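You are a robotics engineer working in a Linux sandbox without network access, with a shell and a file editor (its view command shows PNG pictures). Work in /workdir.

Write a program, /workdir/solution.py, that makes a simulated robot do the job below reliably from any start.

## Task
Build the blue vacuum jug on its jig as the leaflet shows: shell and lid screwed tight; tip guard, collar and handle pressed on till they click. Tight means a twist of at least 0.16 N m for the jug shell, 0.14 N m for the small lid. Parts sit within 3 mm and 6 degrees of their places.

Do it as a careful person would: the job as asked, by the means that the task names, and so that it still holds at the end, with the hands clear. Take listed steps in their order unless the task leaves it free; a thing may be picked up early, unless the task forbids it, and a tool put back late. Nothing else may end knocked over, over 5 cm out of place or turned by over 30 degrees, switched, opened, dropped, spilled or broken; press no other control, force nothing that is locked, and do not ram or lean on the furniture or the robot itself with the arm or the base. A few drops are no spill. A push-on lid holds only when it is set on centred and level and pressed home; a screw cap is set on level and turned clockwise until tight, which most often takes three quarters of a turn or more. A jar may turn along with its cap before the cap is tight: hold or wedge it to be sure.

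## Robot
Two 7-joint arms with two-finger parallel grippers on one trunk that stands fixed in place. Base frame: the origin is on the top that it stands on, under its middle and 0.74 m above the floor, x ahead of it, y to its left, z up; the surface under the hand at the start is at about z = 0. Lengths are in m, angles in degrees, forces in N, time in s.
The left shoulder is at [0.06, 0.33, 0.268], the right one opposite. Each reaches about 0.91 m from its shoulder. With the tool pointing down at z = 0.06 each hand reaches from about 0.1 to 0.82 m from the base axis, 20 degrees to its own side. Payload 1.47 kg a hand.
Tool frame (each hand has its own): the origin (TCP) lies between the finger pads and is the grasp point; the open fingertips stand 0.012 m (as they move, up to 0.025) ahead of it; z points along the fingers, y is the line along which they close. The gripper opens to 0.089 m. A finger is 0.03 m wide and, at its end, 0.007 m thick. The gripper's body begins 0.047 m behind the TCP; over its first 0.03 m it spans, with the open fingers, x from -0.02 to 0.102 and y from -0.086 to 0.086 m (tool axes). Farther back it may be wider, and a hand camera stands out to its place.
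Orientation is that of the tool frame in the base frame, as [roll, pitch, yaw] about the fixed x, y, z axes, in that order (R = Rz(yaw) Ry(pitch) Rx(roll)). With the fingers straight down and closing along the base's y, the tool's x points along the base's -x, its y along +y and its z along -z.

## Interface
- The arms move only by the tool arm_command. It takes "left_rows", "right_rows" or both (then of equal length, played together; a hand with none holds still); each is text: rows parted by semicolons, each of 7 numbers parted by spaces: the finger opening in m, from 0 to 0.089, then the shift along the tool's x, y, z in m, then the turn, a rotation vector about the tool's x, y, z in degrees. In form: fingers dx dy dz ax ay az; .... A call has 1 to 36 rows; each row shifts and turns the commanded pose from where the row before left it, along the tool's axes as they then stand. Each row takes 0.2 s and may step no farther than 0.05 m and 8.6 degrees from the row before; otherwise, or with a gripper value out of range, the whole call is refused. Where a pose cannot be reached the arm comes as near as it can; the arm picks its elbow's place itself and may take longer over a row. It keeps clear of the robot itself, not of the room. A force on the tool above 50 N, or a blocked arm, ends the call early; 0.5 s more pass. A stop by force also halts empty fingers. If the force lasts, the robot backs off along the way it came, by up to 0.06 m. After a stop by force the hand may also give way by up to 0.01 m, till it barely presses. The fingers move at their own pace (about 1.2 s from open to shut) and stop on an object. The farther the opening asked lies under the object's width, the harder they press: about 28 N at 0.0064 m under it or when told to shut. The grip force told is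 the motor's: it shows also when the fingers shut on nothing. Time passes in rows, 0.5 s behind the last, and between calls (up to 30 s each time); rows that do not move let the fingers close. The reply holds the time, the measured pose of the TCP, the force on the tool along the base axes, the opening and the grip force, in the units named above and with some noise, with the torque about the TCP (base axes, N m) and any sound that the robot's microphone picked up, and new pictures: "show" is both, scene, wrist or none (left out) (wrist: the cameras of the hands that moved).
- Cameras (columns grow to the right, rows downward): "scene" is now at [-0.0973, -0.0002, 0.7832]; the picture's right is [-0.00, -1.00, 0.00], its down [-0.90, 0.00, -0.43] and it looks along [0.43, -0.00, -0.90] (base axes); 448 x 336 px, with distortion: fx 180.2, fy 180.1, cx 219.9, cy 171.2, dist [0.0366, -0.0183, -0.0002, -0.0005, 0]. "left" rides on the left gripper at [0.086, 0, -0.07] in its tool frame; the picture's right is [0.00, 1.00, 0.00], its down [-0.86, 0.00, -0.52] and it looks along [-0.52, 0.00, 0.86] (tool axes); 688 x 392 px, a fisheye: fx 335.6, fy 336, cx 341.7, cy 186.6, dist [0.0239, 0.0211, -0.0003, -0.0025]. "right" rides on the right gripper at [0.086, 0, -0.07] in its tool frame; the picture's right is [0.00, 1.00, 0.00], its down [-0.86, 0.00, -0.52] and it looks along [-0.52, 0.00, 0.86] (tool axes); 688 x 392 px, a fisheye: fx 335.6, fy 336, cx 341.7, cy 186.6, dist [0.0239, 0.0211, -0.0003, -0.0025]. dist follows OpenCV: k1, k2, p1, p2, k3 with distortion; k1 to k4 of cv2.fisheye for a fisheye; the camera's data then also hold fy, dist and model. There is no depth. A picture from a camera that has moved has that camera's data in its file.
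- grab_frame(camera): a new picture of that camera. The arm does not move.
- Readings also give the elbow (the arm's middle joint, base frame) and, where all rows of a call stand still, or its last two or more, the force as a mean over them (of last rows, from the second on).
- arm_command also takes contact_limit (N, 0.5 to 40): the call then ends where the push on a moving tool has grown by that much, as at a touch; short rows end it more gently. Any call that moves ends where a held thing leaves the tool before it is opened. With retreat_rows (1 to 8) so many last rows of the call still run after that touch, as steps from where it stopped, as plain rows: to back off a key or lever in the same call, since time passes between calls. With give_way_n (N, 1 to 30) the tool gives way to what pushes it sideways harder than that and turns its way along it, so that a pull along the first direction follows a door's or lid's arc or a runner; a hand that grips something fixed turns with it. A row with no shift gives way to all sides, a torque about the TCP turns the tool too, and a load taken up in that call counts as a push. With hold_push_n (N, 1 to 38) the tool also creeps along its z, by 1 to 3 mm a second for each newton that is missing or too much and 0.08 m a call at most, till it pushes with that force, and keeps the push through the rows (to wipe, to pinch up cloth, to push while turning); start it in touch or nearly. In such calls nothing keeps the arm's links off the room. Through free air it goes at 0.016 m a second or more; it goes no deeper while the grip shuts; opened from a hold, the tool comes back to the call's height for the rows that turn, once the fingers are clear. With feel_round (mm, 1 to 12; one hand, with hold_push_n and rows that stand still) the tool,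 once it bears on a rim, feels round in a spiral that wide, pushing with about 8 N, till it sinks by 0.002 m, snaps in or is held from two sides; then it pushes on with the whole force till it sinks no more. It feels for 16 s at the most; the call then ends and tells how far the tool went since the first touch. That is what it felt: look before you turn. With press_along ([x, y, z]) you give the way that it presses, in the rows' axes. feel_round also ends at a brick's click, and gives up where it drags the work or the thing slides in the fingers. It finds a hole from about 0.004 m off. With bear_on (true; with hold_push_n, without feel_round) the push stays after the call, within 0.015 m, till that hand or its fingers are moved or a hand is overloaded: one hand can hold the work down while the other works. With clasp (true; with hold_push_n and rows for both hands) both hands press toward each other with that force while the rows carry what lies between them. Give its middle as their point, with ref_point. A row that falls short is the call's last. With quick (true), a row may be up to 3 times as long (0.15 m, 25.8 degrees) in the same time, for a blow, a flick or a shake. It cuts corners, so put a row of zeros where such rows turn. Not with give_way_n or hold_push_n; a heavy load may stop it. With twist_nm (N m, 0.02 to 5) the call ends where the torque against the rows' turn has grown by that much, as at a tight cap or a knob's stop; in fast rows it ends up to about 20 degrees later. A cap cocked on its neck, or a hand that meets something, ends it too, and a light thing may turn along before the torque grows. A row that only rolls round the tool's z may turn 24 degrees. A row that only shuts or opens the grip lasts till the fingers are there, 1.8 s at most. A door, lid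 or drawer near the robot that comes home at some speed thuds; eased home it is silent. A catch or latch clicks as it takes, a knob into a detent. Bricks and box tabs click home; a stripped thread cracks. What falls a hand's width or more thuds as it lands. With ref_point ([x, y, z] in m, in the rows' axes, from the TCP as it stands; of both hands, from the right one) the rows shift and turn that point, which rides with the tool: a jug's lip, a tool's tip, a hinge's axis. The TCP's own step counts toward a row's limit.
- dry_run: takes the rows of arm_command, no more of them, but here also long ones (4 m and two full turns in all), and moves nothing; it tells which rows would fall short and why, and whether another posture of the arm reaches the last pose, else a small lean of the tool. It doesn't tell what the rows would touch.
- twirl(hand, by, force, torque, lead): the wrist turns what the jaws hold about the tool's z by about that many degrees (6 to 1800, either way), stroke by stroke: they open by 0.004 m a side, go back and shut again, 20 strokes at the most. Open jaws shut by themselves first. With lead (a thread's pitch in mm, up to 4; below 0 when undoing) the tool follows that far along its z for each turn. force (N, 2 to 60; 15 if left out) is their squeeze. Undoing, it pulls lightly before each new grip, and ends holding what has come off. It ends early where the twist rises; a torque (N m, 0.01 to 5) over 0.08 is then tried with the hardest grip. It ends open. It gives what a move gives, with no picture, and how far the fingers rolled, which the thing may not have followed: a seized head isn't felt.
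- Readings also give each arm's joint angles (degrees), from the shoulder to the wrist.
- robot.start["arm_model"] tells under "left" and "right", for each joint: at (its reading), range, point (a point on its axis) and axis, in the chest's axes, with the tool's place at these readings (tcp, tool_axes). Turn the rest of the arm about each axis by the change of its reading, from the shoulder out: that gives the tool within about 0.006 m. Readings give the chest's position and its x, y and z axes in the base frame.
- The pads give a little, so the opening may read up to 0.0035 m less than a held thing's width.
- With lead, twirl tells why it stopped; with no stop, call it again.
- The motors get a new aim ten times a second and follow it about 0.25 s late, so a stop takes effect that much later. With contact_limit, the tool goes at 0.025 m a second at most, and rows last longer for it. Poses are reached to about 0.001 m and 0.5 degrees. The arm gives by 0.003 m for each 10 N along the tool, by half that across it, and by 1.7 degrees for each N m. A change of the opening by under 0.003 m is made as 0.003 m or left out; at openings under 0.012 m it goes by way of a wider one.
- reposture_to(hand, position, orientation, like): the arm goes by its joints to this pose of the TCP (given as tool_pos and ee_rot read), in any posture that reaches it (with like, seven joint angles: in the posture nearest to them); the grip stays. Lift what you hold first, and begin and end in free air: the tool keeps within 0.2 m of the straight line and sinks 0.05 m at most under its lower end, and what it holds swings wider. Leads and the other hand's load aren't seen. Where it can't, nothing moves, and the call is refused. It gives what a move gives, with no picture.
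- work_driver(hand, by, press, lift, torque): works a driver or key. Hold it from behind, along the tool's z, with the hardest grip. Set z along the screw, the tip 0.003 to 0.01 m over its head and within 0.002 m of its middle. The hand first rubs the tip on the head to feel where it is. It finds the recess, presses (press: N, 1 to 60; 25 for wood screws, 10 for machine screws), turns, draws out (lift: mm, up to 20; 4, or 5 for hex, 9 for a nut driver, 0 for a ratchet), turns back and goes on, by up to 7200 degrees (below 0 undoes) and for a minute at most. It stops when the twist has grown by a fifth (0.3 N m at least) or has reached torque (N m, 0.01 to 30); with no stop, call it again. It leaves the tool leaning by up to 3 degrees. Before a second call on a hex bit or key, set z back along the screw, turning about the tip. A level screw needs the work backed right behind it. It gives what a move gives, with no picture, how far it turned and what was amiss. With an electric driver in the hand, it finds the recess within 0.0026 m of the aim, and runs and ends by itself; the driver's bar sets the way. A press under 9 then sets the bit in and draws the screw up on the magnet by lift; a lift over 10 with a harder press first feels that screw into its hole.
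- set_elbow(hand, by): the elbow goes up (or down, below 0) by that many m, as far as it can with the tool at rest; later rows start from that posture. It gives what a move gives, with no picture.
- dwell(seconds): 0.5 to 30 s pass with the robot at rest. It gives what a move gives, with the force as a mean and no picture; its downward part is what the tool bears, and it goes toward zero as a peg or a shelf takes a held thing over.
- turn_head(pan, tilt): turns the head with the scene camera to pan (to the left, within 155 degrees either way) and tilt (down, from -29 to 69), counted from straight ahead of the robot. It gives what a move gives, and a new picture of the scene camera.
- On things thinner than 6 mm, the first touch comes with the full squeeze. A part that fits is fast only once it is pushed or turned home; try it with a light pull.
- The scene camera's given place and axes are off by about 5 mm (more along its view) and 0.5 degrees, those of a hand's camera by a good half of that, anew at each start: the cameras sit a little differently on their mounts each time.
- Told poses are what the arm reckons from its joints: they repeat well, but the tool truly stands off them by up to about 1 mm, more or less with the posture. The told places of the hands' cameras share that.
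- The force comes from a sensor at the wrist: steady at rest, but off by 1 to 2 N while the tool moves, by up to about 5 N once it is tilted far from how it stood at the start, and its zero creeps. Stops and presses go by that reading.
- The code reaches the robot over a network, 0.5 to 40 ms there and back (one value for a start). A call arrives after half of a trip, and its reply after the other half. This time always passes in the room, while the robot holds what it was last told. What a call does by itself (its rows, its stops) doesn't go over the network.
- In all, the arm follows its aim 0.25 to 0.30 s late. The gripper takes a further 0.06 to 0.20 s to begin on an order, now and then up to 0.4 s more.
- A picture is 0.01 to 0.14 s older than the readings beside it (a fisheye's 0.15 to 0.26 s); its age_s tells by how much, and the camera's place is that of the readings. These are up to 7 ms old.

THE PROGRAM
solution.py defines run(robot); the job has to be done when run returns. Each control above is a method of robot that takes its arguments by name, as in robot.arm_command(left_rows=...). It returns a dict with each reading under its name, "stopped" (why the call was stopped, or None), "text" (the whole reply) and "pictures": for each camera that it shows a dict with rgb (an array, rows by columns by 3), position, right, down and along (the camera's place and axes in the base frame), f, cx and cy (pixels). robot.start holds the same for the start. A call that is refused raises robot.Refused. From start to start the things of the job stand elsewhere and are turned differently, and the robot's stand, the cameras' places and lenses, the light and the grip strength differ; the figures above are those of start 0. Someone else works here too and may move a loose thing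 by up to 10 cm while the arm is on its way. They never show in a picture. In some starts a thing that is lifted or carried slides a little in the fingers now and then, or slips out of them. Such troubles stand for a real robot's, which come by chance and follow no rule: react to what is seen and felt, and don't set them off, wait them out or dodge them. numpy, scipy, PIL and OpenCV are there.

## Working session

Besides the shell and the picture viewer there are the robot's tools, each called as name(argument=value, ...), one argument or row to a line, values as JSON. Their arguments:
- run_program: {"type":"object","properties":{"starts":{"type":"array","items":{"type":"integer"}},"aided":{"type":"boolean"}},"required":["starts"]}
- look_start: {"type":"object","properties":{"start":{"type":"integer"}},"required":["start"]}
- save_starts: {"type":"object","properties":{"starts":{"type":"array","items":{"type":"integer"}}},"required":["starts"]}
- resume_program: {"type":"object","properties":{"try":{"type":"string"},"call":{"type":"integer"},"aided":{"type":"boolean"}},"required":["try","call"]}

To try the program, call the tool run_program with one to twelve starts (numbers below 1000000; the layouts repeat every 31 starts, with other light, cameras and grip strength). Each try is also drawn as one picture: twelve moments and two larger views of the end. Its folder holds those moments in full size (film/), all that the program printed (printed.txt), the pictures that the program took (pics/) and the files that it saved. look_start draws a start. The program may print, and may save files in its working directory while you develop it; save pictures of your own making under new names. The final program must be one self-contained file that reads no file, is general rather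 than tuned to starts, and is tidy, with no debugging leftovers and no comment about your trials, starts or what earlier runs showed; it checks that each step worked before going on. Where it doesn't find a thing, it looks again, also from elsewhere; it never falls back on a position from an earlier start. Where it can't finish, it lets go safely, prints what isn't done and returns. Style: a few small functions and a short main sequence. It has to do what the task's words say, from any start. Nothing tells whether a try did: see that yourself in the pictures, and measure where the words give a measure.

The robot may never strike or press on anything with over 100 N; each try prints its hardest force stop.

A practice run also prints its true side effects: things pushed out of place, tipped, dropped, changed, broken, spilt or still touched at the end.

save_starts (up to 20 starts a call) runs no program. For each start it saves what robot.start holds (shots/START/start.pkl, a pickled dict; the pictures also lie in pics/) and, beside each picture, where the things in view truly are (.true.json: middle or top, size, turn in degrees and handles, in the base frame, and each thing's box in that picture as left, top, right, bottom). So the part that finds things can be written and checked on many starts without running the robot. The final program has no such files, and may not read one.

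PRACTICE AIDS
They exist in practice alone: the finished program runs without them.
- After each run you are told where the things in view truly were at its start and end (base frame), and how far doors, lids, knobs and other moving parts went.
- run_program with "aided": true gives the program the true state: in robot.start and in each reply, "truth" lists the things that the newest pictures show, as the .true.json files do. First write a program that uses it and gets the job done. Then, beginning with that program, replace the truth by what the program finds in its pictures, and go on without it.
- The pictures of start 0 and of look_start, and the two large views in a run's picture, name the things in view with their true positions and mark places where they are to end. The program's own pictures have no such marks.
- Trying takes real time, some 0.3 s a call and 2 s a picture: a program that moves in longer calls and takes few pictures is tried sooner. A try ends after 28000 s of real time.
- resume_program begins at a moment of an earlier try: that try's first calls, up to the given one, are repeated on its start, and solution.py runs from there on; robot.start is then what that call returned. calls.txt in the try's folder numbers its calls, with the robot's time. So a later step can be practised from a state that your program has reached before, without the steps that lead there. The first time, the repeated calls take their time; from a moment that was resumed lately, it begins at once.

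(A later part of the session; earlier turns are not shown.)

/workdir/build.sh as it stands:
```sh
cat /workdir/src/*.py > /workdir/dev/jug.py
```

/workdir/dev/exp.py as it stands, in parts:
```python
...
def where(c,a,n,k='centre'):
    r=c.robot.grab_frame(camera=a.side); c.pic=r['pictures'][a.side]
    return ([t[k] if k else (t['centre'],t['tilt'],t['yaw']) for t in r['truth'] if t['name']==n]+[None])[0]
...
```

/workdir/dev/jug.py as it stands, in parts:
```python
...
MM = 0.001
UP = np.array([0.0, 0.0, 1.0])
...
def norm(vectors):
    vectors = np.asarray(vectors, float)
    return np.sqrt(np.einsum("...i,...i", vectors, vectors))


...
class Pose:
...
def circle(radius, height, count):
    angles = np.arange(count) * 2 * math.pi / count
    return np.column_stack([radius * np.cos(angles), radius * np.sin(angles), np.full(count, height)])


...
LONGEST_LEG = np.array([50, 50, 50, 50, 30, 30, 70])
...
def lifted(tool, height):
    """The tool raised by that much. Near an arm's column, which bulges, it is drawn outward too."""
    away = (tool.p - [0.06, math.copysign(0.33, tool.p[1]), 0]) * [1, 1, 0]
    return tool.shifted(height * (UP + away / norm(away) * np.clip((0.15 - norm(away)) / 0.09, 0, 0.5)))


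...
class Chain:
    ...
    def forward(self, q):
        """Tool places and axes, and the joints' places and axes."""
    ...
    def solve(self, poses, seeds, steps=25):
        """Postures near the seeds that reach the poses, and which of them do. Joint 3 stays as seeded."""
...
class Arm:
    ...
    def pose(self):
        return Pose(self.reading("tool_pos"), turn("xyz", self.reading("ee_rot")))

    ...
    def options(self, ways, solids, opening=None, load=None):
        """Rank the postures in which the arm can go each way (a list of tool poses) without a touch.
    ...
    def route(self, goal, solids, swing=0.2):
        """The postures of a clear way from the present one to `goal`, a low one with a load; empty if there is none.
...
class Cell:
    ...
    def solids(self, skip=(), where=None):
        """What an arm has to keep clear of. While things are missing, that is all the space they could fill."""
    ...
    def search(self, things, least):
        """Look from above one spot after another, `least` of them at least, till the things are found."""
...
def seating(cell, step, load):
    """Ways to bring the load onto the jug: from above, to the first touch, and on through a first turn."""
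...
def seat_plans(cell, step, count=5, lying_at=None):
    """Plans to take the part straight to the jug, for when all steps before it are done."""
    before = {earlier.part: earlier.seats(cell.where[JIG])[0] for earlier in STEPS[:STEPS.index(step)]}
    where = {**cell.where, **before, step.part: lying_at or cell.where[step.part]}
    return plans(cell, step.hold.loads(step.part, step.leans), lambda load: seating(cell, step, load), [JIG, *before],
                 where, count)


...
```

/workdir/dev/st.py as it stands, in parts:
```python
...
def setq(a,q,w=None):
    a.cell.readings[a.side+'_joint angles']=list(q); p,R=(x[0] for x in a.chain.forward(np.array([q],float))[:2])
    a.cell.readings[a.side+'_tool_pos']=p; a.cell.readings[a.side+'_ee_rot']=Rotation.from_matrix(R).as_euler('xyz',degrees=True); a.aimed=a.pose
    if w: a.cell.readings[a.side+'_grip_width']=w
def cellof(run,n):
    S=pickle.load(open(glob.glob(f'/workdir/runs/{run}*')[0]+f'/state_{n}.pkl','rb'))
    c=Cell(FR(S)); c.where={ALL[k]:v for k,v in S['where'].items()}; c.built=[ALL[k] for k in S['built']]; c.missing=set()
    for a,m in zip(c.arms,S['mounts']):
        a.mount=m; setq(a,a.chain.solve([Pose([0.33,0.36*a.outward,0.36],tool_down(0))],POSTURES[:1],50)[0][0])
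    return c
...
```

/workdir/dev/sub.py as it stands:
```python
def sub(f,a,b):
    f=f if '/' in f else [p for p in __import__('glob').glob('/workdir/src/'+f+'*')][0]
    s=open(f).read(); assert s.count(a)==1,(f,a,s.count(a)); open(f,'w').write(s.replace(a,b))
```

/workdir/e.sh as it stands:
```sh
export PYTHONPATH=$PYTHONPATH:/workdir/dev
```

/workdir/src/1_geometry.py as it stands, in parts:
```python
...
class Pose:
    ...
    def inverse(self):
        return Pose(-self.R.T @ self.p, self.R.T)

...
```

```bash
cd /workdir && cat src/7_work.py src/2_parts.py
```

```text
# ---------------------------------------------------------------- handling

def close_look(cell, arm, part, reach, spins=None):
    """Bring the part's pose up to date from a picture; tells whether the picture, if it covers the place, shows it."""
    view = arm.look(cell.blinds(part))
    if math.isnan(view.agreement(part.shape, cell.where[part])):
        return True
    pose = view.locate(part, cell.where[part], reach, spins)
    if part is LINER and pose.tilt < 45:
        pose = view.fit(part.shape, pose, np.array([MM, MM, 2 * MM, 1, 1, 0]))
    else:
        pose = Pose([*pose.p[:2], cell.where[part].p[2]], pose.R)
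    seen = view.agreement(part.shape, pose) > 0.8 * part.least(pose)
    if seen:
        cell.enter(part, pose)
    return seen


def approach(cell, choices):
    """Go to a part by the first of the plans that works; returns the arm and the grip."""
    for arm, load, q in choices:
        if arm.allowed(q[None])[0]:
            arm.fingers(load.hold.opening)
            if arm.travel(q, cell.solids()) and arm.can_follow(taking(cell.where[load.part] @ load.pose.inverse())):
                return arm, load
            cell.park(arm)
    raise Trouble("there is no way to it")


def close_in(cell, arm, load):
    """Look at the part from near by, bring the fingers round it, look once more and grip it."""
    part, grip = load.part, load.pose.inverse()
    planned = cell.where[part] @ grip
    seen = close_look(cell, arm, part, 0.010, NEARLY if part is HANDLE else None)
    tool = cell.where[part] @ grip
    if not seen or norm(tool.p - planned.p) > 0.012 or (planned.inverse() @ tool).angle > 12:
        raise Trouble("it is not where it was")
    if arm.room_at(taking(tool), around(cell, load, cell.where)).min() < -0.003:
        cell.in_work = None
        raise Trouble("this grip would bring the arm too near to something")
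    arm.move(tool.backed(0.055))
    if arm.move(tool.backed(0.003), step=0.01, contact_limit=8):
        arm.halt("it met something beside the part")
    arm.settle(tool)
    close_look(cell, arm, part, 0.003, [0])
    arm.settle(cell.where[part] @ grip)
    arm.grasp(load, cell.where[part])


def take(cell, choices):
    """Go to a part, grip it and lift it; returns the arm. A posture in which that fails is not tried again."""
    arm, load = approach(cell, choices)
    part, posture, cell.in_work = load.part, arm.joints, load.part
    try:
        close_in(cell, arm, load)
    except Trouble:
        arm.shun(posture)
        raise
    del cell.where[part]
    arm.load.sighting = Sighting(arm.look(cell.blinds(part)), part.shape, arm.load_pose)
    if part is not cell.engaged:
        lift(cell, arm)
    return arm


def lift(cell, arm):
    """Lift the load off what it is on: a hand's breadth off the bench, or clear of the jug."""
    step, place = STEP_OF[arm.load.part], arm.load_pose.p
    on_jug = norm((place - step.seats(cell.where[JIG])[0].p)[:2]) < 0.04
    arm.move(lifted(arm.aimed, 0.016), step=0.004)
    arm.move(lifted(arm.aimed, max(0.044, (step.clear + 0.02 - place[2]) * on_jug)), step=0.011)
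    arm.check_grip()


def swings(arm):
    """The frame between the pads, and the poses that the load would have after a swing there."""
    pads = arm.pose.backed(0.006 - finger_reach(arm.width))
    return pads, [pads @ Pose(R=turn("y", angle)) @ pads.inverse() @ arm.load_pose for angle in range(-24, 25)]


def refit_load(arm, view):
    """See how far the part has slid, swung or rolled between the pads since it was taken; tells whether it is seen."""
    part, edges, tool = arm.load.part, arm.load.sighting, arm.pose
    pads, swung = swings(arm)
    swung = [pose for pose in swung if view.outline(edges, pose)[2] > 0.6] or [arm.load_pose]
    drops = np.array([drop * MM / 2 * down for drop in range(-4, 25) for down in (tool.R[:, 2], -UP)])
    play = np.array([0.3 * MM, 0.3 * MM, MM, 0.1, 0.1, 0.1])
    poses = [arm.load_pose, view.fit(edges, arm.load_pose, play, pads),
             view.fit(edges, slide(edges, swung, drops, [view]), play + [0, 0, 0, 0, 1, 0], pads)]
    shares = np.nan_to_num([view.agreement(edges, pose, 0.1) for pose in poses])
    pose = poses[np.argmax(shares > max(shares) - (0.04 if part.tumbled else 0.12))]
    if part in (COLLAR, LID):
        pose = edges.turned(view, pose)
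    if max(shares) > 0.35:
        arm.load.pose = tool.inverse() @ pose
    return max(shares) > 0.35


def watch_handle(cell, arm):
    """Held by its side, the handle shows too little of itself to the hand's own camera. So the other hand's finds out
    how it hangs above its stand."""
    stand, views = cell.where[STAND], cell.look_around(arm.load_pose.apply(0.03 * UP), 0.21)
    cell.park(cell.other(arm))
    if len(views) < 2:
        return
    for view in views:
        view.blinds.append(hand_shape(arm.width).at(arm.pose))
    shifts = MM * np.array(list(itertools.product(range(-10, 11), range(-3, 4), range(-10, 11)))) @ arm.pose.R.T
    pose = fit_all(HANDLE.shape, slide(HANDLE.shape, swings(arm)[1][::2], shifts, views), views)
    seen = fit_all(STAND.shape, slide(STAND.shape, [stand], square(0.008, 0.7 * MM), views), views)
    if min(agreed(HANDLE, pose, views), agreed(STAND, seen, views)) > 0.4:
        top = STAND.shape.height * UP
        arm.load.pose = arm.pose.inverse() @ pose.shifted(stand.apply(top) - seen.apply(top))


def aim(arm, pose):
    """The tool's pose that brings the part in the hand to that pose."""
    return pose @ arm.load.pose.inverse()


def let_go(arm):
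    if arm.load:
        arm.release()
    arm.withdraw()


def carry(arm, choices):
    """Bring the load above a spot of the first of the choices that has one in reach; returns that spot."""
    for spots in filter(None, choices):
        way = arm.go(putting(spots, arm.load), holder(arm.load.part, spots))
        if way:
            return way[1] @ arm.load.pose
    raise Trouble("there is no way to a free place")


def put_down(cell, arm, choices):
    """Set the load down on the bench. If it is not seen to stand as it should, its place stays in doubt."""
    part, toppled = arm.load.part, arm.load.rest.p[2] > 0
    for _ in range(2):
        spot = carry(arm, choices)
        pegged = part is HANDLE and spot.tilt < 45
        if pegged:
            watch_handle(cell, arm)
        seen = pegged or refit_load(arm, arm.look())
        true = seen and (spot.inverse() @ arm.load_pose).angle < 8
        if true or not seen:
            break
    arm.settle(aim(arm, Pose(spot.p + 0.04 * UP, (spot if true else arm.load_pose).R)), arm.load.pose.p)
    arm.rise(-0.025, step=0.01, contact_limit=6)
    height = (lower_in if pegged and true else lower)(arm, spot, 0.003 if true else 0.02)
    let_go(arm)
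    cell.where[part] = spot
    if true and height < 0.005 and not toppled:
        cell.in_work = None


def restage(cell, step):
    """Move a part to a better place on the bench; tells whether there was a way to."""
    choices, spots = restage_plans(cell, step)
    if choices:
        print(f"moving the {step.part.name} to a free place")
        put_down(cell, take(cell, choices), [spots])
    return bool(choices)


def drag(cell, part):
    """Set the shut fingertips on a part that no grip gets at, and draw it a little way into the open."""
    for arm in sorted(cell.arms, key=lambda arm: norm(arm.shoulder - cell.where[part].p)):
        arm.fingers(0)
        way = next(filter(None, (arm.go(ways, [part]) for ways in draggings(cell, part))), None)
        if way:
            print(f"drawing the {part.name} into the open")
            cell.in_work = part
            if arm.rise(-0.06, step=0.005, contact_limit=3):
                arm.move(arm.aimed.shifted(way[2].p - way[1].p), step=0.003, hold_push_n=3)
            arm.withdraw()
            return True
    return False


def line_up(cell, arm, step, seat):
    """The seat, corrected by where a picture shows the step's base."""
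    view = arm.look()
    if not refit_load(arm, view) or (Pose(R=seat.R.T) @ arm.load_pose).angle > 13:
        raise Trouble("it does not sit in the fingers as it did")
    view.blinds += [step.part.solid(arm.load_pose), *cell.blinds(step.base)]
    known = cell.where[step.base]
    seen = view.fit(step.base.shape, view.locate(step.base, known, 0.003, [0]), np.array([MM, MM, 0, 0, 0, 0]))
    share = view.agreement(step.base.shape, seen, 0.15)
    if share < 0.25 and step.base in cell.built:
        cell.built.remove(step.base)
        raise Trouble(f"the {step.base.name} is not seen in its place")
    seen = seen if share > 0.8 * step.base.plain else known
    R = cell.where[COLLAR].R if step.part is HANDLE else seat.R
    return Pose([*(seen.apply(step.base.shape.height * UP) - step.beside * R[:, 0])[:2], seat.p[2]], R)


def bring_over(cell, arm, step):
    """Bring the load close above its seat, lined up with it; returns the seat."""
    way = arm.go(seating(cell, step, arm.load), [JIG, *cell.built])
    if not way:
        raise Trouble("there is no way to the jig")
    seat = (way[1] @ arm.load.pose).shifted((step.home - step.touch) * UP)
    arm.check_grip()
    for height in [step.clear + 0.015] + [step.touch + 0.012] * (step.part is SHELL):
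        if arm.move(aim(arm, seat.shifted((height - step.home) * UP)), step=0.01, contact_limit=6):
            raise Trouble("it meets something on its way down")
        seat = line_up(cell, arm, step, seat)
        arm.settle(aim(arm, seat.shifted((height - step.home - 0.008) * UP)), arm.load.pose.p)
    return seat


def inspect(cell, arm, step, seat):
    """Whether a picture shows the part where it should sit."""
    part, view = step.part, arm.look(cell.blinds(step.part))
    spins = part.headings if part is LID else NEARLY if len(part.headings) > 1 else [0]
    pose = fit_all(part.shape, view.locate(part, seat, 0.003, spins), [view])
    seen = agreed(part, pose, [view]) > 0.8 * part.plain
    if seen and part is LINER:  # it may lean a little on the cushion, which the gasket has to allow for
        cell.where[part] = Pose([*pose.p[:2], seat.p[2]], pose.R)
    if seen and part is COLLAR:  # the handle has to follow its socket
        cell.where[part] = Pose(seat.p, turn("z", pose.yaw))
    return seen and step.sits(pose, seat, 0.004)


def put_on(cell, arm, step):
    """Bring the load home. A click or a tight thread shows that it is there; else a picture has to."""
    part = step.part
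    seat = Pose([*arm.load_pose.p[:2], step.home]) if part is cell.engaged else bring_over(cell, arm, step)
    cell.heard = ""
    for action in step.actions:
        action(arm, step, seat)
    if step.fastens:
        cell.built.append(part)
    cell.where[part] = seat
    let_go(arm)
    if inspect(cell, arm, step, seat):
        cell.built += [part] * (not step.fastens)
    elif step.fastens:
        print(f"the {part.name} is fast, though the picture does not show it quite in its place")
    else:
        raise Trouble("it is not seen in its place")


def empty_hand(cell, arm):
    """Set down what the hand has taken up, unless that is fast on the jug, and draw the hand back from things."""
    if arm.holds() and arm.load.sighting and arm.load.part not in (cell.engaged, *cell.built):
        part, step = arm.load.part, STEP_OF[arm.load.part]
        if arm.load_pose.p[2] < step.clear + 0.02:
            lift(cell, arm)
        rests = [*(rest for rest, _ in part.tumbled), arm.load_pose]
        put_down(cell, arm, [standings(cell, step), *(lyings(cell, part, rest.R) for rest in rests)])
    if arm.load or arm.room(arm.joints[None], cell.solids())[0] < 0.02:
        let_go(arm)


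def clear_hands(cell):
    """Bring both hands to their rests, empty. A part that was still in work is no longer known to be anywhere."""
    for arm in cell.arms:
        empty_hand(cell, arm)
    if cell.in_work not in (None, *cell.built):
        cell.lose(cell.in_work)
    cell.in_work = None
    cell.park_both()


def find_again(cell, step):
    """Hunt for a part, first on the jug if it was lost there. It may have fallen into its place or be caught in it."""
    part, seat = step.part, step.seats(cell.where[JIG])[0]
    half = np.array([0.04, 0.04, (step.clear + 0.02 - step.home) / 2])
    middle = seat.p + (half[2] + part.shape.middle[2] - part.shape.depth(seat.R)) * UP
    near = cell.last[part].p[2] > 0.01 and norm((cell.last[part].p - seat.p)[:2]) < 0.08
    cell.recover(part, [(middle, half, [seat])] * bool(near))
    pose = cell.where[part]
    if not step.fastens and step.sits(pose, seat, 0.006):
        cell.built.append(part)
    elif step.caught and step.sits(pose, Pose([*seat.p[:2], np.clip(pose.p[2], step.home, step.caught)]), 0.003):
        cell.engaged = part
    elif cell.engaged is part:
        cell.engaged = None


def make_room(cell, step):
    """Move a later part that would be out of reach at its turn; tells whether there was one."""
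    return any(not seat_plans(cell, later, 1) and restage(cell, later) for later in STEPS[STEPS.index(step) + 1:])


def work_on(cell, step):
    """Put the part on, or else move it to where that can be done from."""
    choices = seat_plans(cell, step)
    if choices:
        put_on(cell, take(cell, choices), step)
    elif step.part is cell.engaged or not (restage(cell, step) or drag(cell, step.part)):
        raise Trouble("no arm can reach it")


def install(cell, step):
    """Work on a step till it is done. After a trouble the hands are cleared and what is in doubt is looked for."""
    troubles = []
    for attempt in range(20):
        try:
            clear_hands(cell)
            cell.review([each.part for each in STEPS if each.part not in cell.built])
            for each in [each for each in STEPS if each.part in cell.missing]:
                find_again(cell, each)
            if step.part in cell.built:
                return
            due = next(each for each in STEPS if each.part not in cell.built)
            if attempt > 8 or not make_room(cell, due):
                work_on(cell, due)
        except Trouble as trouble:
            troubles.append(f"{(cell.in_work or step.part).name}: {trouble}")
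            print(troubles[-1])
            if troubles.count(troubles[-1]) == 5:
                break
    raise Trouble(f"the {step.part.name} does not go on")


def stand_down(cell):
    """Leave both hands empty and clear of the work. What can go nowhere else is set down where it is."""
    for _ in range(3):
        try:
            return clear_hands(cell)
        except Trouble as trouble:
            print(f"the hands are not clear: {trouble}")
        for arm in cell.arms:
            if arm.load:
                with contextlib.suppress(Trouble):
                    arm.rise(-arm.load_pose.p[2], contact_limit=4)
                    let_go(arm)


def run(robot):
    cell = Cell(robot)
    try:
        cell.get_ready()
        for step in STEPS:
            install(cell, step)
    except Trouble as trouble:
        print(f"giving up: {trouble}")
    stand_down(cell)
    left = [step.part.name for step in STEPS if step.part not in cell.built]
    print("not done: " + ", ".join(left) if left else "the jug is built")


# ---------------------------------------------------------------- the things on the bench

def smooth(*corners):
    """A rounded run of a section through the given (radius, height) corners."""
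    radii, heights = np.array(corners, float).T
    steps = np.linspace(heights[0], heights[-1], int((heights[-1] - heights[0]) / 2))
    return list(zip(PchipInterpolator(heights, radii)(steps), steps))


def tube(inner, outer, height):
    section = [(inner, 0), (outer, 0), (outer, height), (inner, height)]
    return Shape(section, rims=section[1:])


def oblong(x0, x1, half, z):
    return [(x1, -half, z), (x0, -half, z), (x0, half, z), (x1, half, z), (x1, -half, z)]


def lying(height, tilt):
    return Pose([0, 0, height * MM], turn("y", tilt))


@dataclass(eq=False)
class Thing:
    """What a thing looks like. A tint is the log colour from above less the bench's, as brightness, blue and green;
    `sheen` widens it. `tumbled` lists other ways to rest than upright, each with its tint. `plain` is the least share
    of its edges that a picture of it shows, and `likely` the likeness that ends a hunt for it."""
    name: str
    shape: Shape
    tint: tuple
    sheen: float = 1.0
    tumbled: tuple = ()
    headings: range = range(1)
    plain: float = 0.55
    likely: float = 0.34
    reversible: bool = False

    @property
    def span(self):
        """How high it may stand, any way up."""
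        return max(self.shape.height, min(2 * self.shape.radius, 0.09))

    def middle(self, pose):
        return pose.apply(self.shape.middle)

    def least(self, pose):
        return self.plain * (0.73 if pose.tilt > 45 else 1)

    def settled(self, pose):
        """The plainest pose that looks like the given one: level and on the bench where it nearly is."""
        middle = self.middle(pose)
        if len(self.headings) == 1:
            axis = pose.R[:, 2] * (-1 if self.reversible and pose.tilt > 90 else 1)
            pose = Pose(R=turn("z", heading(axis)) @ turn("y", math.degrees(math.acos(axis[2]))))
        R = turn("z", pose.yaw) if pose.tilt < 3 else pose.R
        if middle[2] < self.shape.depth(R) + 2.5 * MM:
            middle[2] = self.shape.depth(R)
        return Pose(middle - R @ self.shape.middle, R)

    def solid(self, pose):
        if self is LEAFLET:
            return polyhedron(pose, [(-0.866, 0, 0.5, 0.004), (1, 0, 0, 0.2), (0, 1, 0, 0.217), (0, -1, 0, 0.217),
                                     (0, 0, 1, 0.27)])
        return self.shape.at(pose)


ANY_WAY, NEARLY = range(0, 360, 5), range(-9, 10, 3)
LEAFLET = Thing("leaflet", Shape(
    lines=[[(153, -210, 265), (0, -210, 0), (0, 210, 0), (153, 210, 265)]]), (0.3, 0.2, 0.03), sheen=2,
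    headings=range(-12, 13, 4))
JIG = Thing("jig", Shape(
    blocks=[[(-60, 60), (-60, 60), (0, 12)], [(-12, 12), (-82, 82), (0, 3)]],
    lines=[oblong(-60, 60, 60, 12)] + [[(y, x, z) for x, y, z in oblong(s * 82.3, s * 62, 12, 3)[:4]]
                                       for s in (-1, 1)]),
    (0.62, 0.39, 0.02), headings=range(-40, 41, 5))
CUP = Thing("cup", Shape(
    [(7, 0), (40.7, 0), (40.7, 33), (36.5, 33), (36.5, 12), (7, 12)],
    rims=[(40.7, 0), (40.7, 33), (36.5, 33)]), (-0.57, 0.44, 0), sheen=2, plain=0.5)
STAND = Thing("handle stand", Shape(
    blocks=[[(-37, 37), (-20, 20), (0, 4)], [(9.5, 23.4), (-7.8, 7.8), (0, 103)], [(-34, -18), (-9, 9), (0, 14)]],
    lines=[oblong(-36.8, 36.8, 20, 4)] + [[(x, y, 10), (x, y, 103)] for x in (9.5, 23.4) for y in (-7.8, 7.8)]),
    (-0.38, 0.36, -0.01), sheen=1.5, headings=ANY_WAY)
CAP = Thing("base cap", Shape(
    [(0, 0), (18, 0), (18, 7), (38, 7), (38, 0), (44, 0), (44, 12), (39.5, 12), (39.5, 20), (37.2, 20), (37.2, 10),
     (0, 10)], rims=[(44, 12), (39.5, 20.1), (37.2, 20.1), (37.2, 10.3), (42, 0), (38, 0), (18, 0), (13, 0)]),
    (0.29, 0.47, -0.05))
GUARD = Thing("tip guard", tube(4.8, 7.45, 11.1), (-0.36, -0.39, -0.28), sheen=3, plain=0.3, reversible=True)
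CUSHION = Thing("cushion", tube(7.9, 18.1, 11.7), (-0.49, 0.35, -0.01), reversible=True)
LINER = Thing("liner", Shape(
    [(0, 0), (3.5, 0), (3.5, 8), *smooth((24, 8), (29, 14), (34, 23), (34.8, 30), (34.8, 68), (31.8, 86), (26.2, 100),
                                         (19.2, 111)), (19.2, 135.8), (15.3, 135.8), (15.3, 100), (0, 100)],
    rims=[(19.2, 135.8), (15.3, 135.8)]),
    (-0.45, 0.54, -0.11), sheen=1.5, likely=0.18,
    tumbled=((lying(35.5, 92), (0.12, 0.41, -0.04)), (lying(26.5, 75.2), (0.12, 0.41, -0.04))))
GASKET = Thing("gasket", Shape(
    [(19.2, 0), (22.2, 0), (22.2, 11), (14.6, 11), (14.6, 8.5), (19.2, 8.5)],
    rims=[(19.2, 0), (22.2, 0), (22.2, 11), (14.6, 11)]), (0.07, 0.22, 0))
SHELL = Thing("shell", Shape(
    [(42, 0), *smooth((44, 0), (44.2, 30), (43.4, 60), (41.2, 85), (36.8, 104), (30.3, 120.7)),
     (25.2, 120.7), (25.2, 136.4), (22.5, 136.4), (22.5, 117), (33, 104), (40, 60)],
    rims=[(44, 0), (41.8, 0), (30.3, 120.7), (25.2, 136.4), (22.5, 136.4)]),
    (-0.31, 0.77, 0.02), sheen=2, likely=0.2, tumbled=((lying(47.7, 93.6), (0.52, 0.69, 0.04)),))
RING = Thing("trim ring", Shape(
    [(26.3, 0), (31, 0), (31, 4.3), (26.3, 4.3)], rims=[(26.3, 4.3), (31, 4.3)]),
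    (0.14, 0.07, -0.01), reversible=True)
COLLAR = Thing("collar", Shape(
    [(26, 0), (30.6, 0), (29.7, 8), (29.7, 35), (22.5, 35), (22.5, 14), (15.5, 14), (15.5, 11), (26, 11)],
    rims=[(30.6, 0.2), (29.7, 35), (22.5, 35), (26, 0)],
    blocks=[[(-44, -28), (-7.8, 7.8), (12, 25)], [(20, 38), (-7, 7), (27, 36)]],
    lines=[[(25.4, -15.5, 35), (43.9, 0, 35.6), (25.4, 15.5, 35)], oblong(-44, -30, 7.9, 25.1)[:4],
           oblong(-40.7, -32.5, 4.1, 25.1)]), (-0.14, 0.38, -0.05), headings=ANY_WAY)
HANDLE = Thing("handle", Shape(
    blocks=[[(-10, 27), (-6.5, 6.5), (105.8, 114)], [(-26, -19.5), (-6.5, 6.5), (16, 97)],
            [(-19.5, -10), (-6.5, 6.5), (97, 106.5)], [(17, 24.1), (-3.6, 3.6), (95, 106)]],
    lines=[oblong(-26.3, -19.3, 6.9, 16), [(27.3, y, z) for z, y, _ in oblong(106, 114.1, 6.9, 0)],
           oblong(16.8, 24.3, 3.8, 94.7), *([(x, y, 94.7), (x, y, 105)] for x in (16.8, 24.3) for y in (-3.8, 3.8))],
    spine=[(26.7, 0, 110), *(circle(22, 0, 24)[6:13, [0, 2, 1]] + [-1, 0, 88]), (-23, 0, 16)]),
    (-0.38, 0.36, -0.01), headings=ANY_WAY, plain=0.7, likely=0.3)
STRAINER = Thing("strainer", Shape(
    [(0, 0), (13, 0), (14, 40), (21.2, 40), (21.2, 42), (12.5, 42), (12, 2), (0, 2)],
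    rims=[(13, 0), (21.2, 42), (12.5, 42)]), (-0.3, -0.4, 0.17), sheen=4)
LID = Thing("lid", Shape(
    [(0, 0), (21, 0), (21, 13), (30.1, 13), (30.1, 25), (0, 25)], rims=[(30.1, 14.5), (30.1, 25.1), (20, 0)],
    blocks=[[(-44, 3), (-7, 7), (25, 27)], [(-44, -30), (-7, 7), (27, 31)]],
    lines=[[(-40, -7, 31.3), (3.7, -7, 27), (3.7, 7, 27), (-40, 7, 31.3)], [(-44.3, -3, 31.3), (-44.3, 3, 31.3)]]),
    (0.67, 0.57, 0.02), headings=ANY_WAY)
IN_CUP, ON_STAND = Pose(4.5 * MM * UP), Pose([-3.8 * MM, 0, 0])
PEG = np.array([20.4 * MM, 0, 0])
```

```bash
cd /workdir && cat dev/t56.py && ls runs/086* | head -30 && sed -n 1,40p runs/086/log.txt 2>/dev/null | cut -c1-200; ls runs | tail -15; cat dev/st.py
```

```text
import sys,glob,re,numpy as np
rows=[]; picks=0
for f in sorted(sum([glob.glob(f'/workdir/runs/{r}_*/log.txt') for r in sys.argv[1:]],[])):
    L=open(f).read().split('\n'); part=None; prev=None
    for i,l in enumerate(L):
        m=re.search(r's take (.*?) (left|right) lean (\d+)',l)
        if m: part=m.group(1); lean=m.group(3); picks+=1
        m=re.search(r"\. (\w+) (\w) (\d+) (\{.*?\})? *(\S+) \[(.*?)\] .* w (\S+) (\S+)",l)
        if not m: continue
        p=np.array(eval(m.group(6))); t=float(m.group(5))
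        if 'left the tool' in l and 'snap' not in L[i-1]:
            rec=next((x for x in L[i:] if ' recover ' in x),'')
            q=re.search(r'\[(.*?)\] t(\S+)',rec) if 'TROUBLE' not in rec else None
            d=np.linalg.norm(np.array(q.group(1).split(),float)[:2]/1000-p[:2]) if q else 9
            rows.append((round(p[2],2),m.group(1),round(np.linalg.norm((p-prev[0])[:2]),2),part,lean,round(d,2),q and q.group(2),f.split('/')[3]))
        prev=(p,t)
for r in sorted(rows,key=lambda r:r[0]): print(*r)
print(picks,len(rows))
runs/086_start368:
calls.txt
film
film.png
log.txt
looks
pics
printed.txt
solution.py
state_177.pkl
state_226.pkl
state_264.pkl
state_290.pkl
state_316.pkl
state_391.pkl
state_421.pkl
state_461.pkl
state_500.pkl
state_529.pkl
state_87.pkl

runs/086_start369:
calls.txt
film
film.png
log.txt
looks
pics
printed.txt
solution.py
085_start365
085_start366
085_start367
086_start368
086_start369
086_start370
086_start371
086_start372
086_start373
086_start374
086_start375
086_start376
086_start377
086_start378
086_start379
"""rebuild a Cell from a harness state"""
from lk import *
class FR:
    class Refused(Exception): pass
    def __init__(s,S): s.start={**pickle.load(open('/workdir/shots/0/start.pkl','rb')),'arm_model':S['model'],'chest position':S['chest']}
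def setq(a,q,w=None):
    a.cell.readings[a.side+'_joint angles']=list(q); p,R=(x[0] for x in a.chain.forward(np.array([q],float))[:2])
    a.cell.readings[a.side+'_tool_pos']=p; a.cell.readings[a.side+'_ee_rot']=Rotation.from_matrix(R).as_euler('xyz',degrees=True); a.aimed=a.pose
    if w: a.cell.readings[a.side+'_grip_width']=w
def cellof(run,n):
    S=pickle.load(open(glob.glob(f'/workdir/runs/{run}*')[0]+f'/state_{n}.pkl','rb'))
    c=Cell(FR(S)); c.where={ALL[k]:v for k,v in S['where'].items()}; c.built=[ALL[k] for k in S['built']]; c.missing=set()
    for a,m in zip(c.arms,S['mounts']):
        a.mount=m; setq(a,a.chain.solve([Pose([0.33,0.36*a.outward,0.36],tool_down(0))],POSTURES[:1],50)[0][0])
    return c
def P(p,r): return Pose(p,turn('xyz',r))
def cellat(run,n):
    """cell from the `where` of a look; arm model from start 0"""
    L=pickle.load(open(glob.glob(f'/workdir/runs/{run}*')[0]+f'/looks/{n:04d}.pkl','rb'))
    s0=pickle.load(open('/workdir/shots/0/start.pkl','rb'))
    c=Cell(FR(dict(model=s0['arm_model'],chest=s0['chest position']))); c.where={ALL[k]:v for k,v in L['where'].items()}; c.built=[ALL[k] for k in L.get('built',[])]; c.missing=set()
    for a in c.arms: setq(a,a.chain.solve([Pose([0.33,0.36*a.outward,0.36],tool_down(0))],POSTURES[:1],50)[0][0])
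    return c
```

```bash
cd /workdir && grep -n -A32 "take strainer" runs/086_start368/log.txt | cut -c1-170 | head -60; cat > dev/t57.py <<'E'
import sys,glob,re,numpy as np
rows=[]
for f in sorted(sum([glob.glob(f'/workdir/runs/{r}_*/log.txt') for r in sys.argv[1:]],[])):
    prev={}; pt=0
    for l in open(f):
        m=re.search(r"\. (\w+) (\w) (\d+) (\{.*?\})? *(\S+) \[(.*?)\] .* w (\S+) (\S+)",l)
        if not m: continue
        p=np.array(eval(m.group(6))); t=float(m.group(5)); s=m.group(2)
        if m.group(1).startswith('repos') and s in prev: rows.append((np.linalg.norm(p-prev[s]),t-pt,float(m.group(8))>5))
        prev[s]=p; pt=t
r=np.array(rows); r=r[r[:,2]>0]
for a,b in zip([0,.02,.05,.08,.12,.16,.2,.3],[.02,.05,.08,.12,.16,.2,.3,1]):
    k=(r[:,0]>=a)&(r[:,0]<b); print(a,b,k.sum(),np.percentile(r[k,1],[5,25,50,75]).round(2))
E
python dev/t57.py 086 085
```

```text
612:500 1344s take strainer left lean 0 rest 0 0 cost 0.0 [ 49.   8.  30. 128.  -5.  46. -18.]
613-501 1347s    . arm l 2  804.4 [0.3299, 0.3598, 0.3595] [-179.9, 0.0, 0.1] q7 -6.0 F [0.6, -0.1, -0.5] M [0.0, 0.09, 0.0] w 0.0536 0.0 
614-502 1348s    . rep l 1  806.9 [0.2252, -0.1198, 0.3408] [179.9, -0.2, -99.8] q7 -30.1 F [0.4, 0.0, -0.8] M [-0.01, 0.04, 0.0] w 0.0536 0.1 
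615-503 1349s    . rep l 1  808.8 [0.1995, -0.1368, 0.2268] [-179.4, 0.1, -99.2] q7 -23.4 F [0.5, 0.0, -0.6] M [0.01, 0.07, 0.0] w 0.0536 0.0 
616-504 1350s    . rep l 1  809.9 [0.1554, -0.1204, 0.1204] [179.9, 0.1, -100.1] q7 -17.9 F [0.7, 0.1, -0.9] M [-0.01, 0.09, 0.0] w 0.0536 0.1 
617-505 1351s    . arm l 1 {'show': 'wrist'} 810.6 [0.1552, -0.1206, 0.1206] [179.9, 0.0, -100.1] q7 -18.0 F [0.5, -0.1, -0.6] M [0.02, 0.07, 0.01] w 0.0536 0.1 
618-505 1352s close_look strainer [0.26, 0.85] [ 156.1 -120.5    0. ] t0.0 y0.0 | err [0.1 0.5 0. ] truth t0 y-73.0
619-506 1352s    . arm l 1  811.5 [0.1562, -0.1209, 0.1162] [179.9, 0.0, -100.1] q7 -17.7 F [0.2, 0.0, -0.5] M [0.0, 0.03, 0.02] w 0.0536 0.0 
620-507 1354s    . arm l 6 {'contact_limit': 8} 814.2 [0.1564, -0.1203, 0.0636] [179.9, 0.0, -100.2] q7 -13.4 F [0.5, 0.1, -0.6] M [-0.03, 0.08, 0.01] w 0.0536 0.1 
621-508 1355s    . arm l 1  814.9 [0.1563, -0.1205, 0.0601] [179.8, 0.0, -100.1] q7 -13.1 F [0.4, 0.2, -0.7] M [-0.03, 0.06, 0.01] w 0.0536 0.2 
622-509 1355s    . arm l 1  815.6 [0.1567, -0.1206, 0.0614] [179.9, 0.0, -100.1] q7 -13.2 F [0.4, 0.0, -0.6] M [-0.01, 0.06, 0.01] w 0.0536 0.1 
623-510 1356s    . arm l 1 {'show': 'wrist'} 816.4 [0.1566, -0.1206, 0.0613] [179.9, 0.0, -100.1] q7 -13.2 F [0.4, 0.1, -0.6] M [-0.02, 0.05, 0.01] w 0.0536 0.0 
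624-510 1356s close_look strainer [0.74, 0.69] [ 155.8 -120.8    0. ] t0.0 y0.0 | err [-0.2  0.2  0. ] truth t0 y-73.0
625-511 1357s    . arm l 1  817.2 [0.1566, -0.1206, 0.0613] [179.9, 0.0, -100.1] q7 -13.2 F [0.4, 0.0, -0.6] M [-0.01, 0.05, 0.01] w 0.0536 0.0 
626-512 1358s    . arm l 1  818.0 [0.1554, -0.1204, 0.0603] [179.9, 0.0, -100.1] q7 -12.9 F [0.4, 0.0, -0.5] M [0.0, 0.05, 0.01] w 0.0536 0.1 
627-513 1359s    . arm l 2  819.8 [0.1556, -0.1207, 0.0615] [179.8, 0.0, -100.1] q7 -13.1 F [0.3, 1.0, 1.9] M [0.0, 0.08, 0.0] w 0.042 26.7 
628-514 1361s    . arm l 1 {'show': 'wrist'} 820.6 [0.1556, -0.1207, 0.0615] [179.8, 0.0, -100.1] q7 -13.1 F [0.3, 0.7, 2.0] M [0.02, 0.08, 0.0] w 0.042 27.2 
629-515 1363s    . arm l 4  822.0 [0.1548, -0.1206, 0.0768] [179.9, 0.0, -100.1] q7 -14.3 F [0.4, -0.1, -0.8] M [0.01, 0.05, 0.01] w 0.042 27.3 
630-516 1364s    . arm l 4  823.3 [0.1552, -0.1204, 0.1203] [179.8, 0.0, -100.1] q7 -17.9 F [0.5, 0.2, -0.8] M [-0.04, 0.07, -0.01] w 0.042 27.2 
631-517 1366s    . rep l 1  824.7 [0.1939, -0.1195, 0.2224] [-177.8, 1.0, -84.9] q7 -9.0 F [0.2, 0.1, -0.9] M [-0.01, 0.03, 0.0] w 0.042 27.4 
632-518 1368s    . rep l 1  826.0 [0.209, -0.0905, 0.3374] [180.0, 0.0, -70.3] q7 0.2 F [0.4, -0.3, -0.8] M [0.03, 0.06, 0.01] w 0.042 27.3 
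633-519 1369s    . rep l 1  827.0 [0.2791, -0.0905, 0.2871] [180.0, 0.0, -70.3] q7 -7.8 F [0.3, 0.0, -0.6] M [-0.01, 0.04, 0.0] w 0.042 27.5 
634-520 1371s    . arm l 3 {'contact_limit': 6} 828.5 [0.279, -0.0904, 0.2619] [180.0, 0.0, -70.3] q7 -7.8 F [0.2, 0.1, -0.8] M [-0.02, 0.03, 0.01] w 0.042 27.0 
635-521 1372s    . arm l 1 {'show': 'wrist'} 829.3 [0.279, -0.0903, 0.2616] [180.0, 0.0, -70.3] q7 -7.8 F [0.4, 0.0, -0.8] M [-0.01, 0.07, 0.01] w 0.042 26.9 
636-521 1373s refit strainer [0.75, 0.86, 0.86] moved [0. 0. 0.] [ 0. -0.  0.] | err [0.  0.6 0.1] truth t0 y-44.0
637-521 1373s line_up [0.98] [280.5 -88.3 129. ] t0.0 y29.7 shift [1.5 2.1 0. ]
638-522 1375s    . arm l 1  830.5 [0.2803, -0.0879, 0.2538] [180.0, 0.0, -70.3] q7 -8.1 F [0.4, -0.1, -0.4] M [0.02, 0.05, 0.0] w 0.042 27.7 
639-523 1381s    . arm l 22 {'contact_limit': 4} 834.6 [0.2806, -0.0884, 0.2081] [180.0, 0.0, -70.3] q7 -8.2 F [0.3, 0.2, 0.0] M [0.0, 0.07, -0.01] w 0.042 26.9 ["stopped
640-523 1381s lower 0.1
641-524 1383s    . arm l 2  835.8 [0.2806, -0.0884, 0.208] [180.0, 0.0, -70.3] q7 -8.2 F [0.5, 0.1, -0.7] M [-0.01, 0.07, 0.0] w 0.0497 0.0 
642-525 1384s    . arm l 3  836.9 [0.2807, -0.0885, 0.2196] [180.0, 0.0, -70.3] q7 -8.2 F [0.2, -0.1, -0.6] M [0.02, 0.03, 0.0] w 0.0497 0.2 
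643-526 1385s    . arm l 3  838.1 [0.2803, -0.088, 0.2652] [180.0, 0.0, -70.3] q7 -8.1 F [0.2, 0.0, -0.8] M [0.01, 0.03, 0.0] w 0.0497 0.0 
644-527 1386s    . arm l 1 {'show': 'wrist'} 838.8 [0.2805, -0.0882, 0.2651] [180.0, 0.0, -70.3] q7 -8.1 F [0.4, 0.0, -0.7] M [0.0, 0.06, -0.01] w 0.0497 0.1 Traceback (most recent call last):
  File "/workdir/dev/t57.py", line 11, in <module>
    r=np.array(rows); r=r[r[:,2]>0]
                          ~^^^^^
IndexError: too many indices for array: array is 1-dimensional, but 2 were indexed
```

```bash
cd /workdir && sed -i "s/startswith('repos')/startswith('rep')/" dev/t57.py && python dev/t57.py 086 085
```

```text
0 0.02 6 [1.23 1.3  1.3  1.6 ]
0.02 0.05 36 [1.   1.2  1.35 1.83]
0.05 0.08 75 [1.  1.1 1.4 1.8]
0.08 0.12 230 [1.   1.2  1.45 1.9 ]
0.12 0.16 227 [1.2 1.3 1.5 1.8]
0.16 0.2 148 [1.3  1.5  1.65 2.  ]
0.2 0.3 226 [1.33 1.5  1.8  2.2 ]
0.3 1 32 [1.46 1.7  2.3  2.5 ]
```

```bash
cd /workdir && . ./e.sh && cat > dev/t58.py <<'E'
from st import *
import time,sys
out=[]
for run in ['086_start368','086_start369','086_start370','086_start372','086_start373','086_start374']:
    ns=sorted(int(f.split('_')[-1][:-4]) for f in glob.glob(f'/workdir/runs/{run}/state_*.pkl'))
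    for n in ns[:-1]:
        c=cellof(run,n)
        step=next((s for s in STEPS if s.part not in c.built),None)
        if step is None or step.part not in c.where: continue
        P=seat_plans(c,step,1)
        if not P: continue
        arm,load,q=P[0]
        tool=lifted(c.where[load.part]@load.pose.inverse(),0.06)
        setq(arm,arm.chain.solve([tool],[q])[0][0],load.hold.width); arm.load=load; del c.where[load.part]
        ways=seating(c,step,load); o=arm.options(ways,c.solids([JIG,*c.built]))
        if not o: continue
        t=time.time(); path=arm.route(o[0][2],c.solids()); t=time.time()-t
        if not path: print('none',run,step.part.name); continue
        qs=np.vstack([np.linspace(a,b,20) for a,b in zip(path,path[1:])]); p=arm.chain.forward(qs)[0]
        d=norm(np.diff(p,axis=0)); out.append((STEPS.index(step),d.sum(),(d*p[1:,2]).sum()/d.sum(),p[:,2].max(),p[-1,2],(d*(p[1:,2]>0.22)).sum(),len(path),t))
o=np.array(out)
for k in range(11):
    if (o[:,0]==k).any(): print(STEPS[k].part.name.ljust(10),o[o[:,0]==k,1:].mean(0).round(3))
print('all len meanz maxz endz high n t',o[:,1:].mean(0).round(3))
E
cd dev && time python t58.py; grep -n "def circle" -A6 ../src/1_geometry.py
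```

```text
base cap   [0.339 0.123 0.165 0.086 0.119 2.2   0.164]
tip guard  [0.287 0.111 0.123 0.101 0.    2.667 0.093]
cushion    [0.392 0.122 0.145 0.101 0.005 2.5   0.102]
liner      [0.364 0.238 0.258 0.22  0.335 2.667 0.054]
gasket     [0.356 0.187 0.235 0.235 0.095 3.    0.058]
shell      [0.537 0.325 0.37  0.351 0.521 3.    0.098]
trim ring  [0.419 0.188 0.254 0.226 0.109 3.    0.124]
collar     [0.291 0.203 0.244 0.244 0.163 3.    0.098]
handle     [0.707 0.293 0.326 0.251 0.667 4.    0.733]
strainer   [0.356 0.251 0.332 0.286 0.239 3.    0.098]
all len meanz maxz endz high n t [0.406 0.205 0.247 0.212 0.227 2.915 0.162]
112:def circle(radius, height, count):
113-    angles = np.arange(count) * 2 * math.pi / count
114-    return np.column_stack([radius * np.cos(angles), radius * np.sin(angles), np.full(count, height)])
115-
116-
117-def globe(count):
118-    """Directions spread evenly over the sphere."""
real	0m35.089s
user	0m34.973s
sys	0m0.190s
```

```bash
cd /workdir && . ./e.sh && cp -r src /tmp/src_086 && cd dev && python - <<'E'
from sub import sub
sub('4','''        shifts = [(x, y, z) for z in (0.05, 0.12, 0.22)
                  for x, y in ((0, 0), (0.07, 0), (-0.07, 0), (0, 0.07), (0, -0.07))]
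        poses = [Pose(p + by, R) for p, R in zip(*self.chain.forward(ends)[:2]) for by in shifts]
''','''        places, axes = self.chain.forward(ends)[:2]
        back = (places[0] - places[1]) * [1, 1, 0] / (norm((places[0] - places[1])[:2]) + MM)
        shifts = [aside + z * UP for z in (0.05, 0.12, 0.22) for aside in (np.zeros(3), *circle(0.07, 0, 4))]
        shifts += [k * back + z * UP for k in (0.09, 0.14) for z in (0.01, -0.06, -0.12)] * bool(self.load)
        poses = [Pose(p + by, R) for p, R in zip(places, axes) for by in shifts]
''')
sub('4','''        lengths = norm((nodes[:, None] - nodes) * [1, 1, 1, 1, 0.4, 0.6, 0.2]) + 25 + 400 * heights
''','''        lengths = norm((nodes[:, None] - nodes) * [1, 1, 1, 1, 0.4, 0.6, 0.2]) + 25
        costs = lengths * (1 + ((heights[:, None] + heights) / 0.3) ** 4)
''')
sub('4','''dijkstra(lengths, indices=0''','''dijkstra(costs, indices=0''')
sub('4','''            if total[1] > 1e4:''','''            if total[1] == np.inf:''')
sub('4','''                    lengths[a, b] = 1e5''','''                    costs[a, b] = np.inf''')
E
cd .. && sh build.sh && cd dev && time python t58.py
```

```text
base cap   [0.317 0.116 0.153 0.086 0.091 2.2   0.183]
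tip guard  [0.278 0.103 0.111 0.101 0.    2.5   0.042]
cushion    [0.365 0.114 0.123 0.101 0.    2.833 0.144]
liner      [0.351 0.23  0.243 0.22  0.284 2.5   0.058]
gasket     [0.347 0.184 0.235 0.235 0.086 3.    0.1  ]
shell      [0.528 0.314 0.356 0.351 0.51  3.167 0.194]
trim ring  [0.383 0.172 0.229 0.226 0.07  3.    0.101]
collar     [0.291 0.203 0.244 0.244 0.163 3.    0.132]
handle     [0.714 0.266 0.31  0.251 0.6   4.667 0.356]
strainer   [0.32  0.235 0.299 0.286 0.196 3.5   0.117]
all len meanz maxz endz high n t [0.391 0.195 0.232 0.212 0.202 3.051 0.142]
real	0m33.722s
user	0m33.712s
sys	0m0.127s
```

```bash
cd /workdir && python dev/t56.py 063 069 073 077 082 084 085 086 | cut -c1-100
```

```text
0.07 arm 0.0 trim ring 0 0.0 0.0 073_start319
0.08 arm 0.0 strainer 35 0.01 0.0 069_start305
0.08 arm 0.0 strainer 0 9 None 073_start316
0.08 arm 0.0 trim ring 0 0.02 0.0 073_start319
0.08 arm 0.0 strainer 50 0.02 79.4 077_start328
0.08 arm 0.0 strainer 35 0.01 0.0 082_start336
0.08 rep 0.04 base cap 0 0.03 0.0 086_start374
0.08 arm 0.0 gasket 20 0.02 0.0 086_start379
0.09 rep 0.0 base cap 0 0.01 9.1 082_start336
0.09 rep 0.09 cushion 35 0.05 0.0 084_start345
0.1 arm 0.0 shell 90 0.1 93.9 073_start311
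0.1 rep 0.11 tip guard 0 0.17 0.0 082_start334
0.1 rep 0.08 base cap 0 0.06 0.0 084_start345
0.11 arm 0.0 collar 155 0.08 179.7 085_start356
0.11 rep 0.03 strainer 105 0.26 79.6 086_start371
0.11 arm 0.0 shell 90 0.14 89.4 086_start375
0.12 rep 0.0 strainer 0 9 None 073_start319
0.12 rep 0.31 base cap 20 0.09 0.0 085_start359
0.13 rep 0.02 base cap 20 0.02 0.0 077_start328
0.16 arm 0.0 liner 45 0.04 93.0 086_start375
0.17 rep 0.01 handle 45 0.05 89.9 077_start320
0.18 rep 0.25 trim ring 0 0.12 0.0 077_start324
0.2 rep 0.07 trim ring 0 0.02 0.0 073_start319
0.2 rep 0.06 collar 0 0.12 91.3 085_start356
0.2 rep 0.17 lid 0 9 None 086_start375
0.21 arm 0.0 collar 0 0.11 80.3 073_start311
0.21 arm 0.0 collar 0 9 None 077_start323
0.21 arm 0.0 shell 0 0.05 93.5 082_start341
0.21 arm 0.0 collar 0 9 None 084_start349
0.21 arm 0.0 collar 0 9 None 084_start354
0.21 arm 0.0 collar 0 9 None 086_start370
0.22 rep 0.13 lid 0 0.22 39.9 085_start356
0.23 rep 0.02 lid 0 0.07 175.5 084_start355
0.26 rep 0.22 strainer 0 0.07 79.7 077_start328
0.26 rep 0.07 handle 0 0.07 62.0 082_start336
0.26 rep 0.0 liner 0 0.02 92.7 082_start337
0.26 rep 0.07 shell 0 0.22 180.0 082_start337
0.27 rep 0.08 strainer 0 0.12 75.3 086_start371
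0.29 rep 0.21 strainer 35 0.23 79.6 077_start320
0.29 rep 0.23 strainer 0 0.42 79.5 084_start348
0.32 rep 0.02 shell 0 0.33 93.6 073_start318
0.33 rep 0.29 strainer 50 9 None 086_start371
0.35 rep 0.05 handle 0 0.07 90.7 082_start333
0.35 rep 0.28 shell 0 0.01 7.6 085_start357
0.35 rep 0.07 handle 0 0.07 90.2 086_start379
0.45 rep 0.08 handle 0 0.33 90.7 077_start320
1211 46
```

```bash
cd /workdir && . ./e.sh && cd dev && python - <<'E'
from sub import sub
sub('4','''LONGEST_LEG = np.array([50, 50, 50, 50, 30, 30, 70])
''','''LONGEST_LEG, LOADED_LEG = np.array([50, 50, 50, 50, 30, 30, 70]), 0.08
''')
sub('4','''    def travel(self, goal, solids):
        """Go by the joints to the posture `goal`, in legs too short to stray far; tells whether it got there."""
''','''    def legs(self, path):
        """Postures along the path, so close that the tool neither strays far between them nor flings a load."""
        for a, b in zip(path, path[1:]):
            carried = norm(np.subtract(*self.chain.forward(np.array([a, b]))[0])) * bool(self.load)
            yield from np.linspace(a, b, 2 + int(max(*abs((b - a) / LONGEST_LEG), carried / LOADED_LEG)))[1:]

    def travel(self, goal, solids):
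        """Go by the joints to the posture `goal`; tells whether it got there."""
''')
sub('4','''        legs = [np.linspace(a, b, 2 + int(abs((b - a) / LONGEST_LEG).max()))[1:] for a, b in zip(path, path[1:])]
        for q in itertools.chain(*legs):
''','''        for q in self.legs(path):
''')
E
cd .. && sh build.sh && python -c "import ast;ast.parse(open('dev/jug.py').read())" && awk 'length>120' dev/jug.py; cat solution.py; cp dev/wrapper.py solution.py
```

```text
import sys; sys.path.insert(0,'/workdir/dev')
import harness
def run(robot): harness.go(robot)
```

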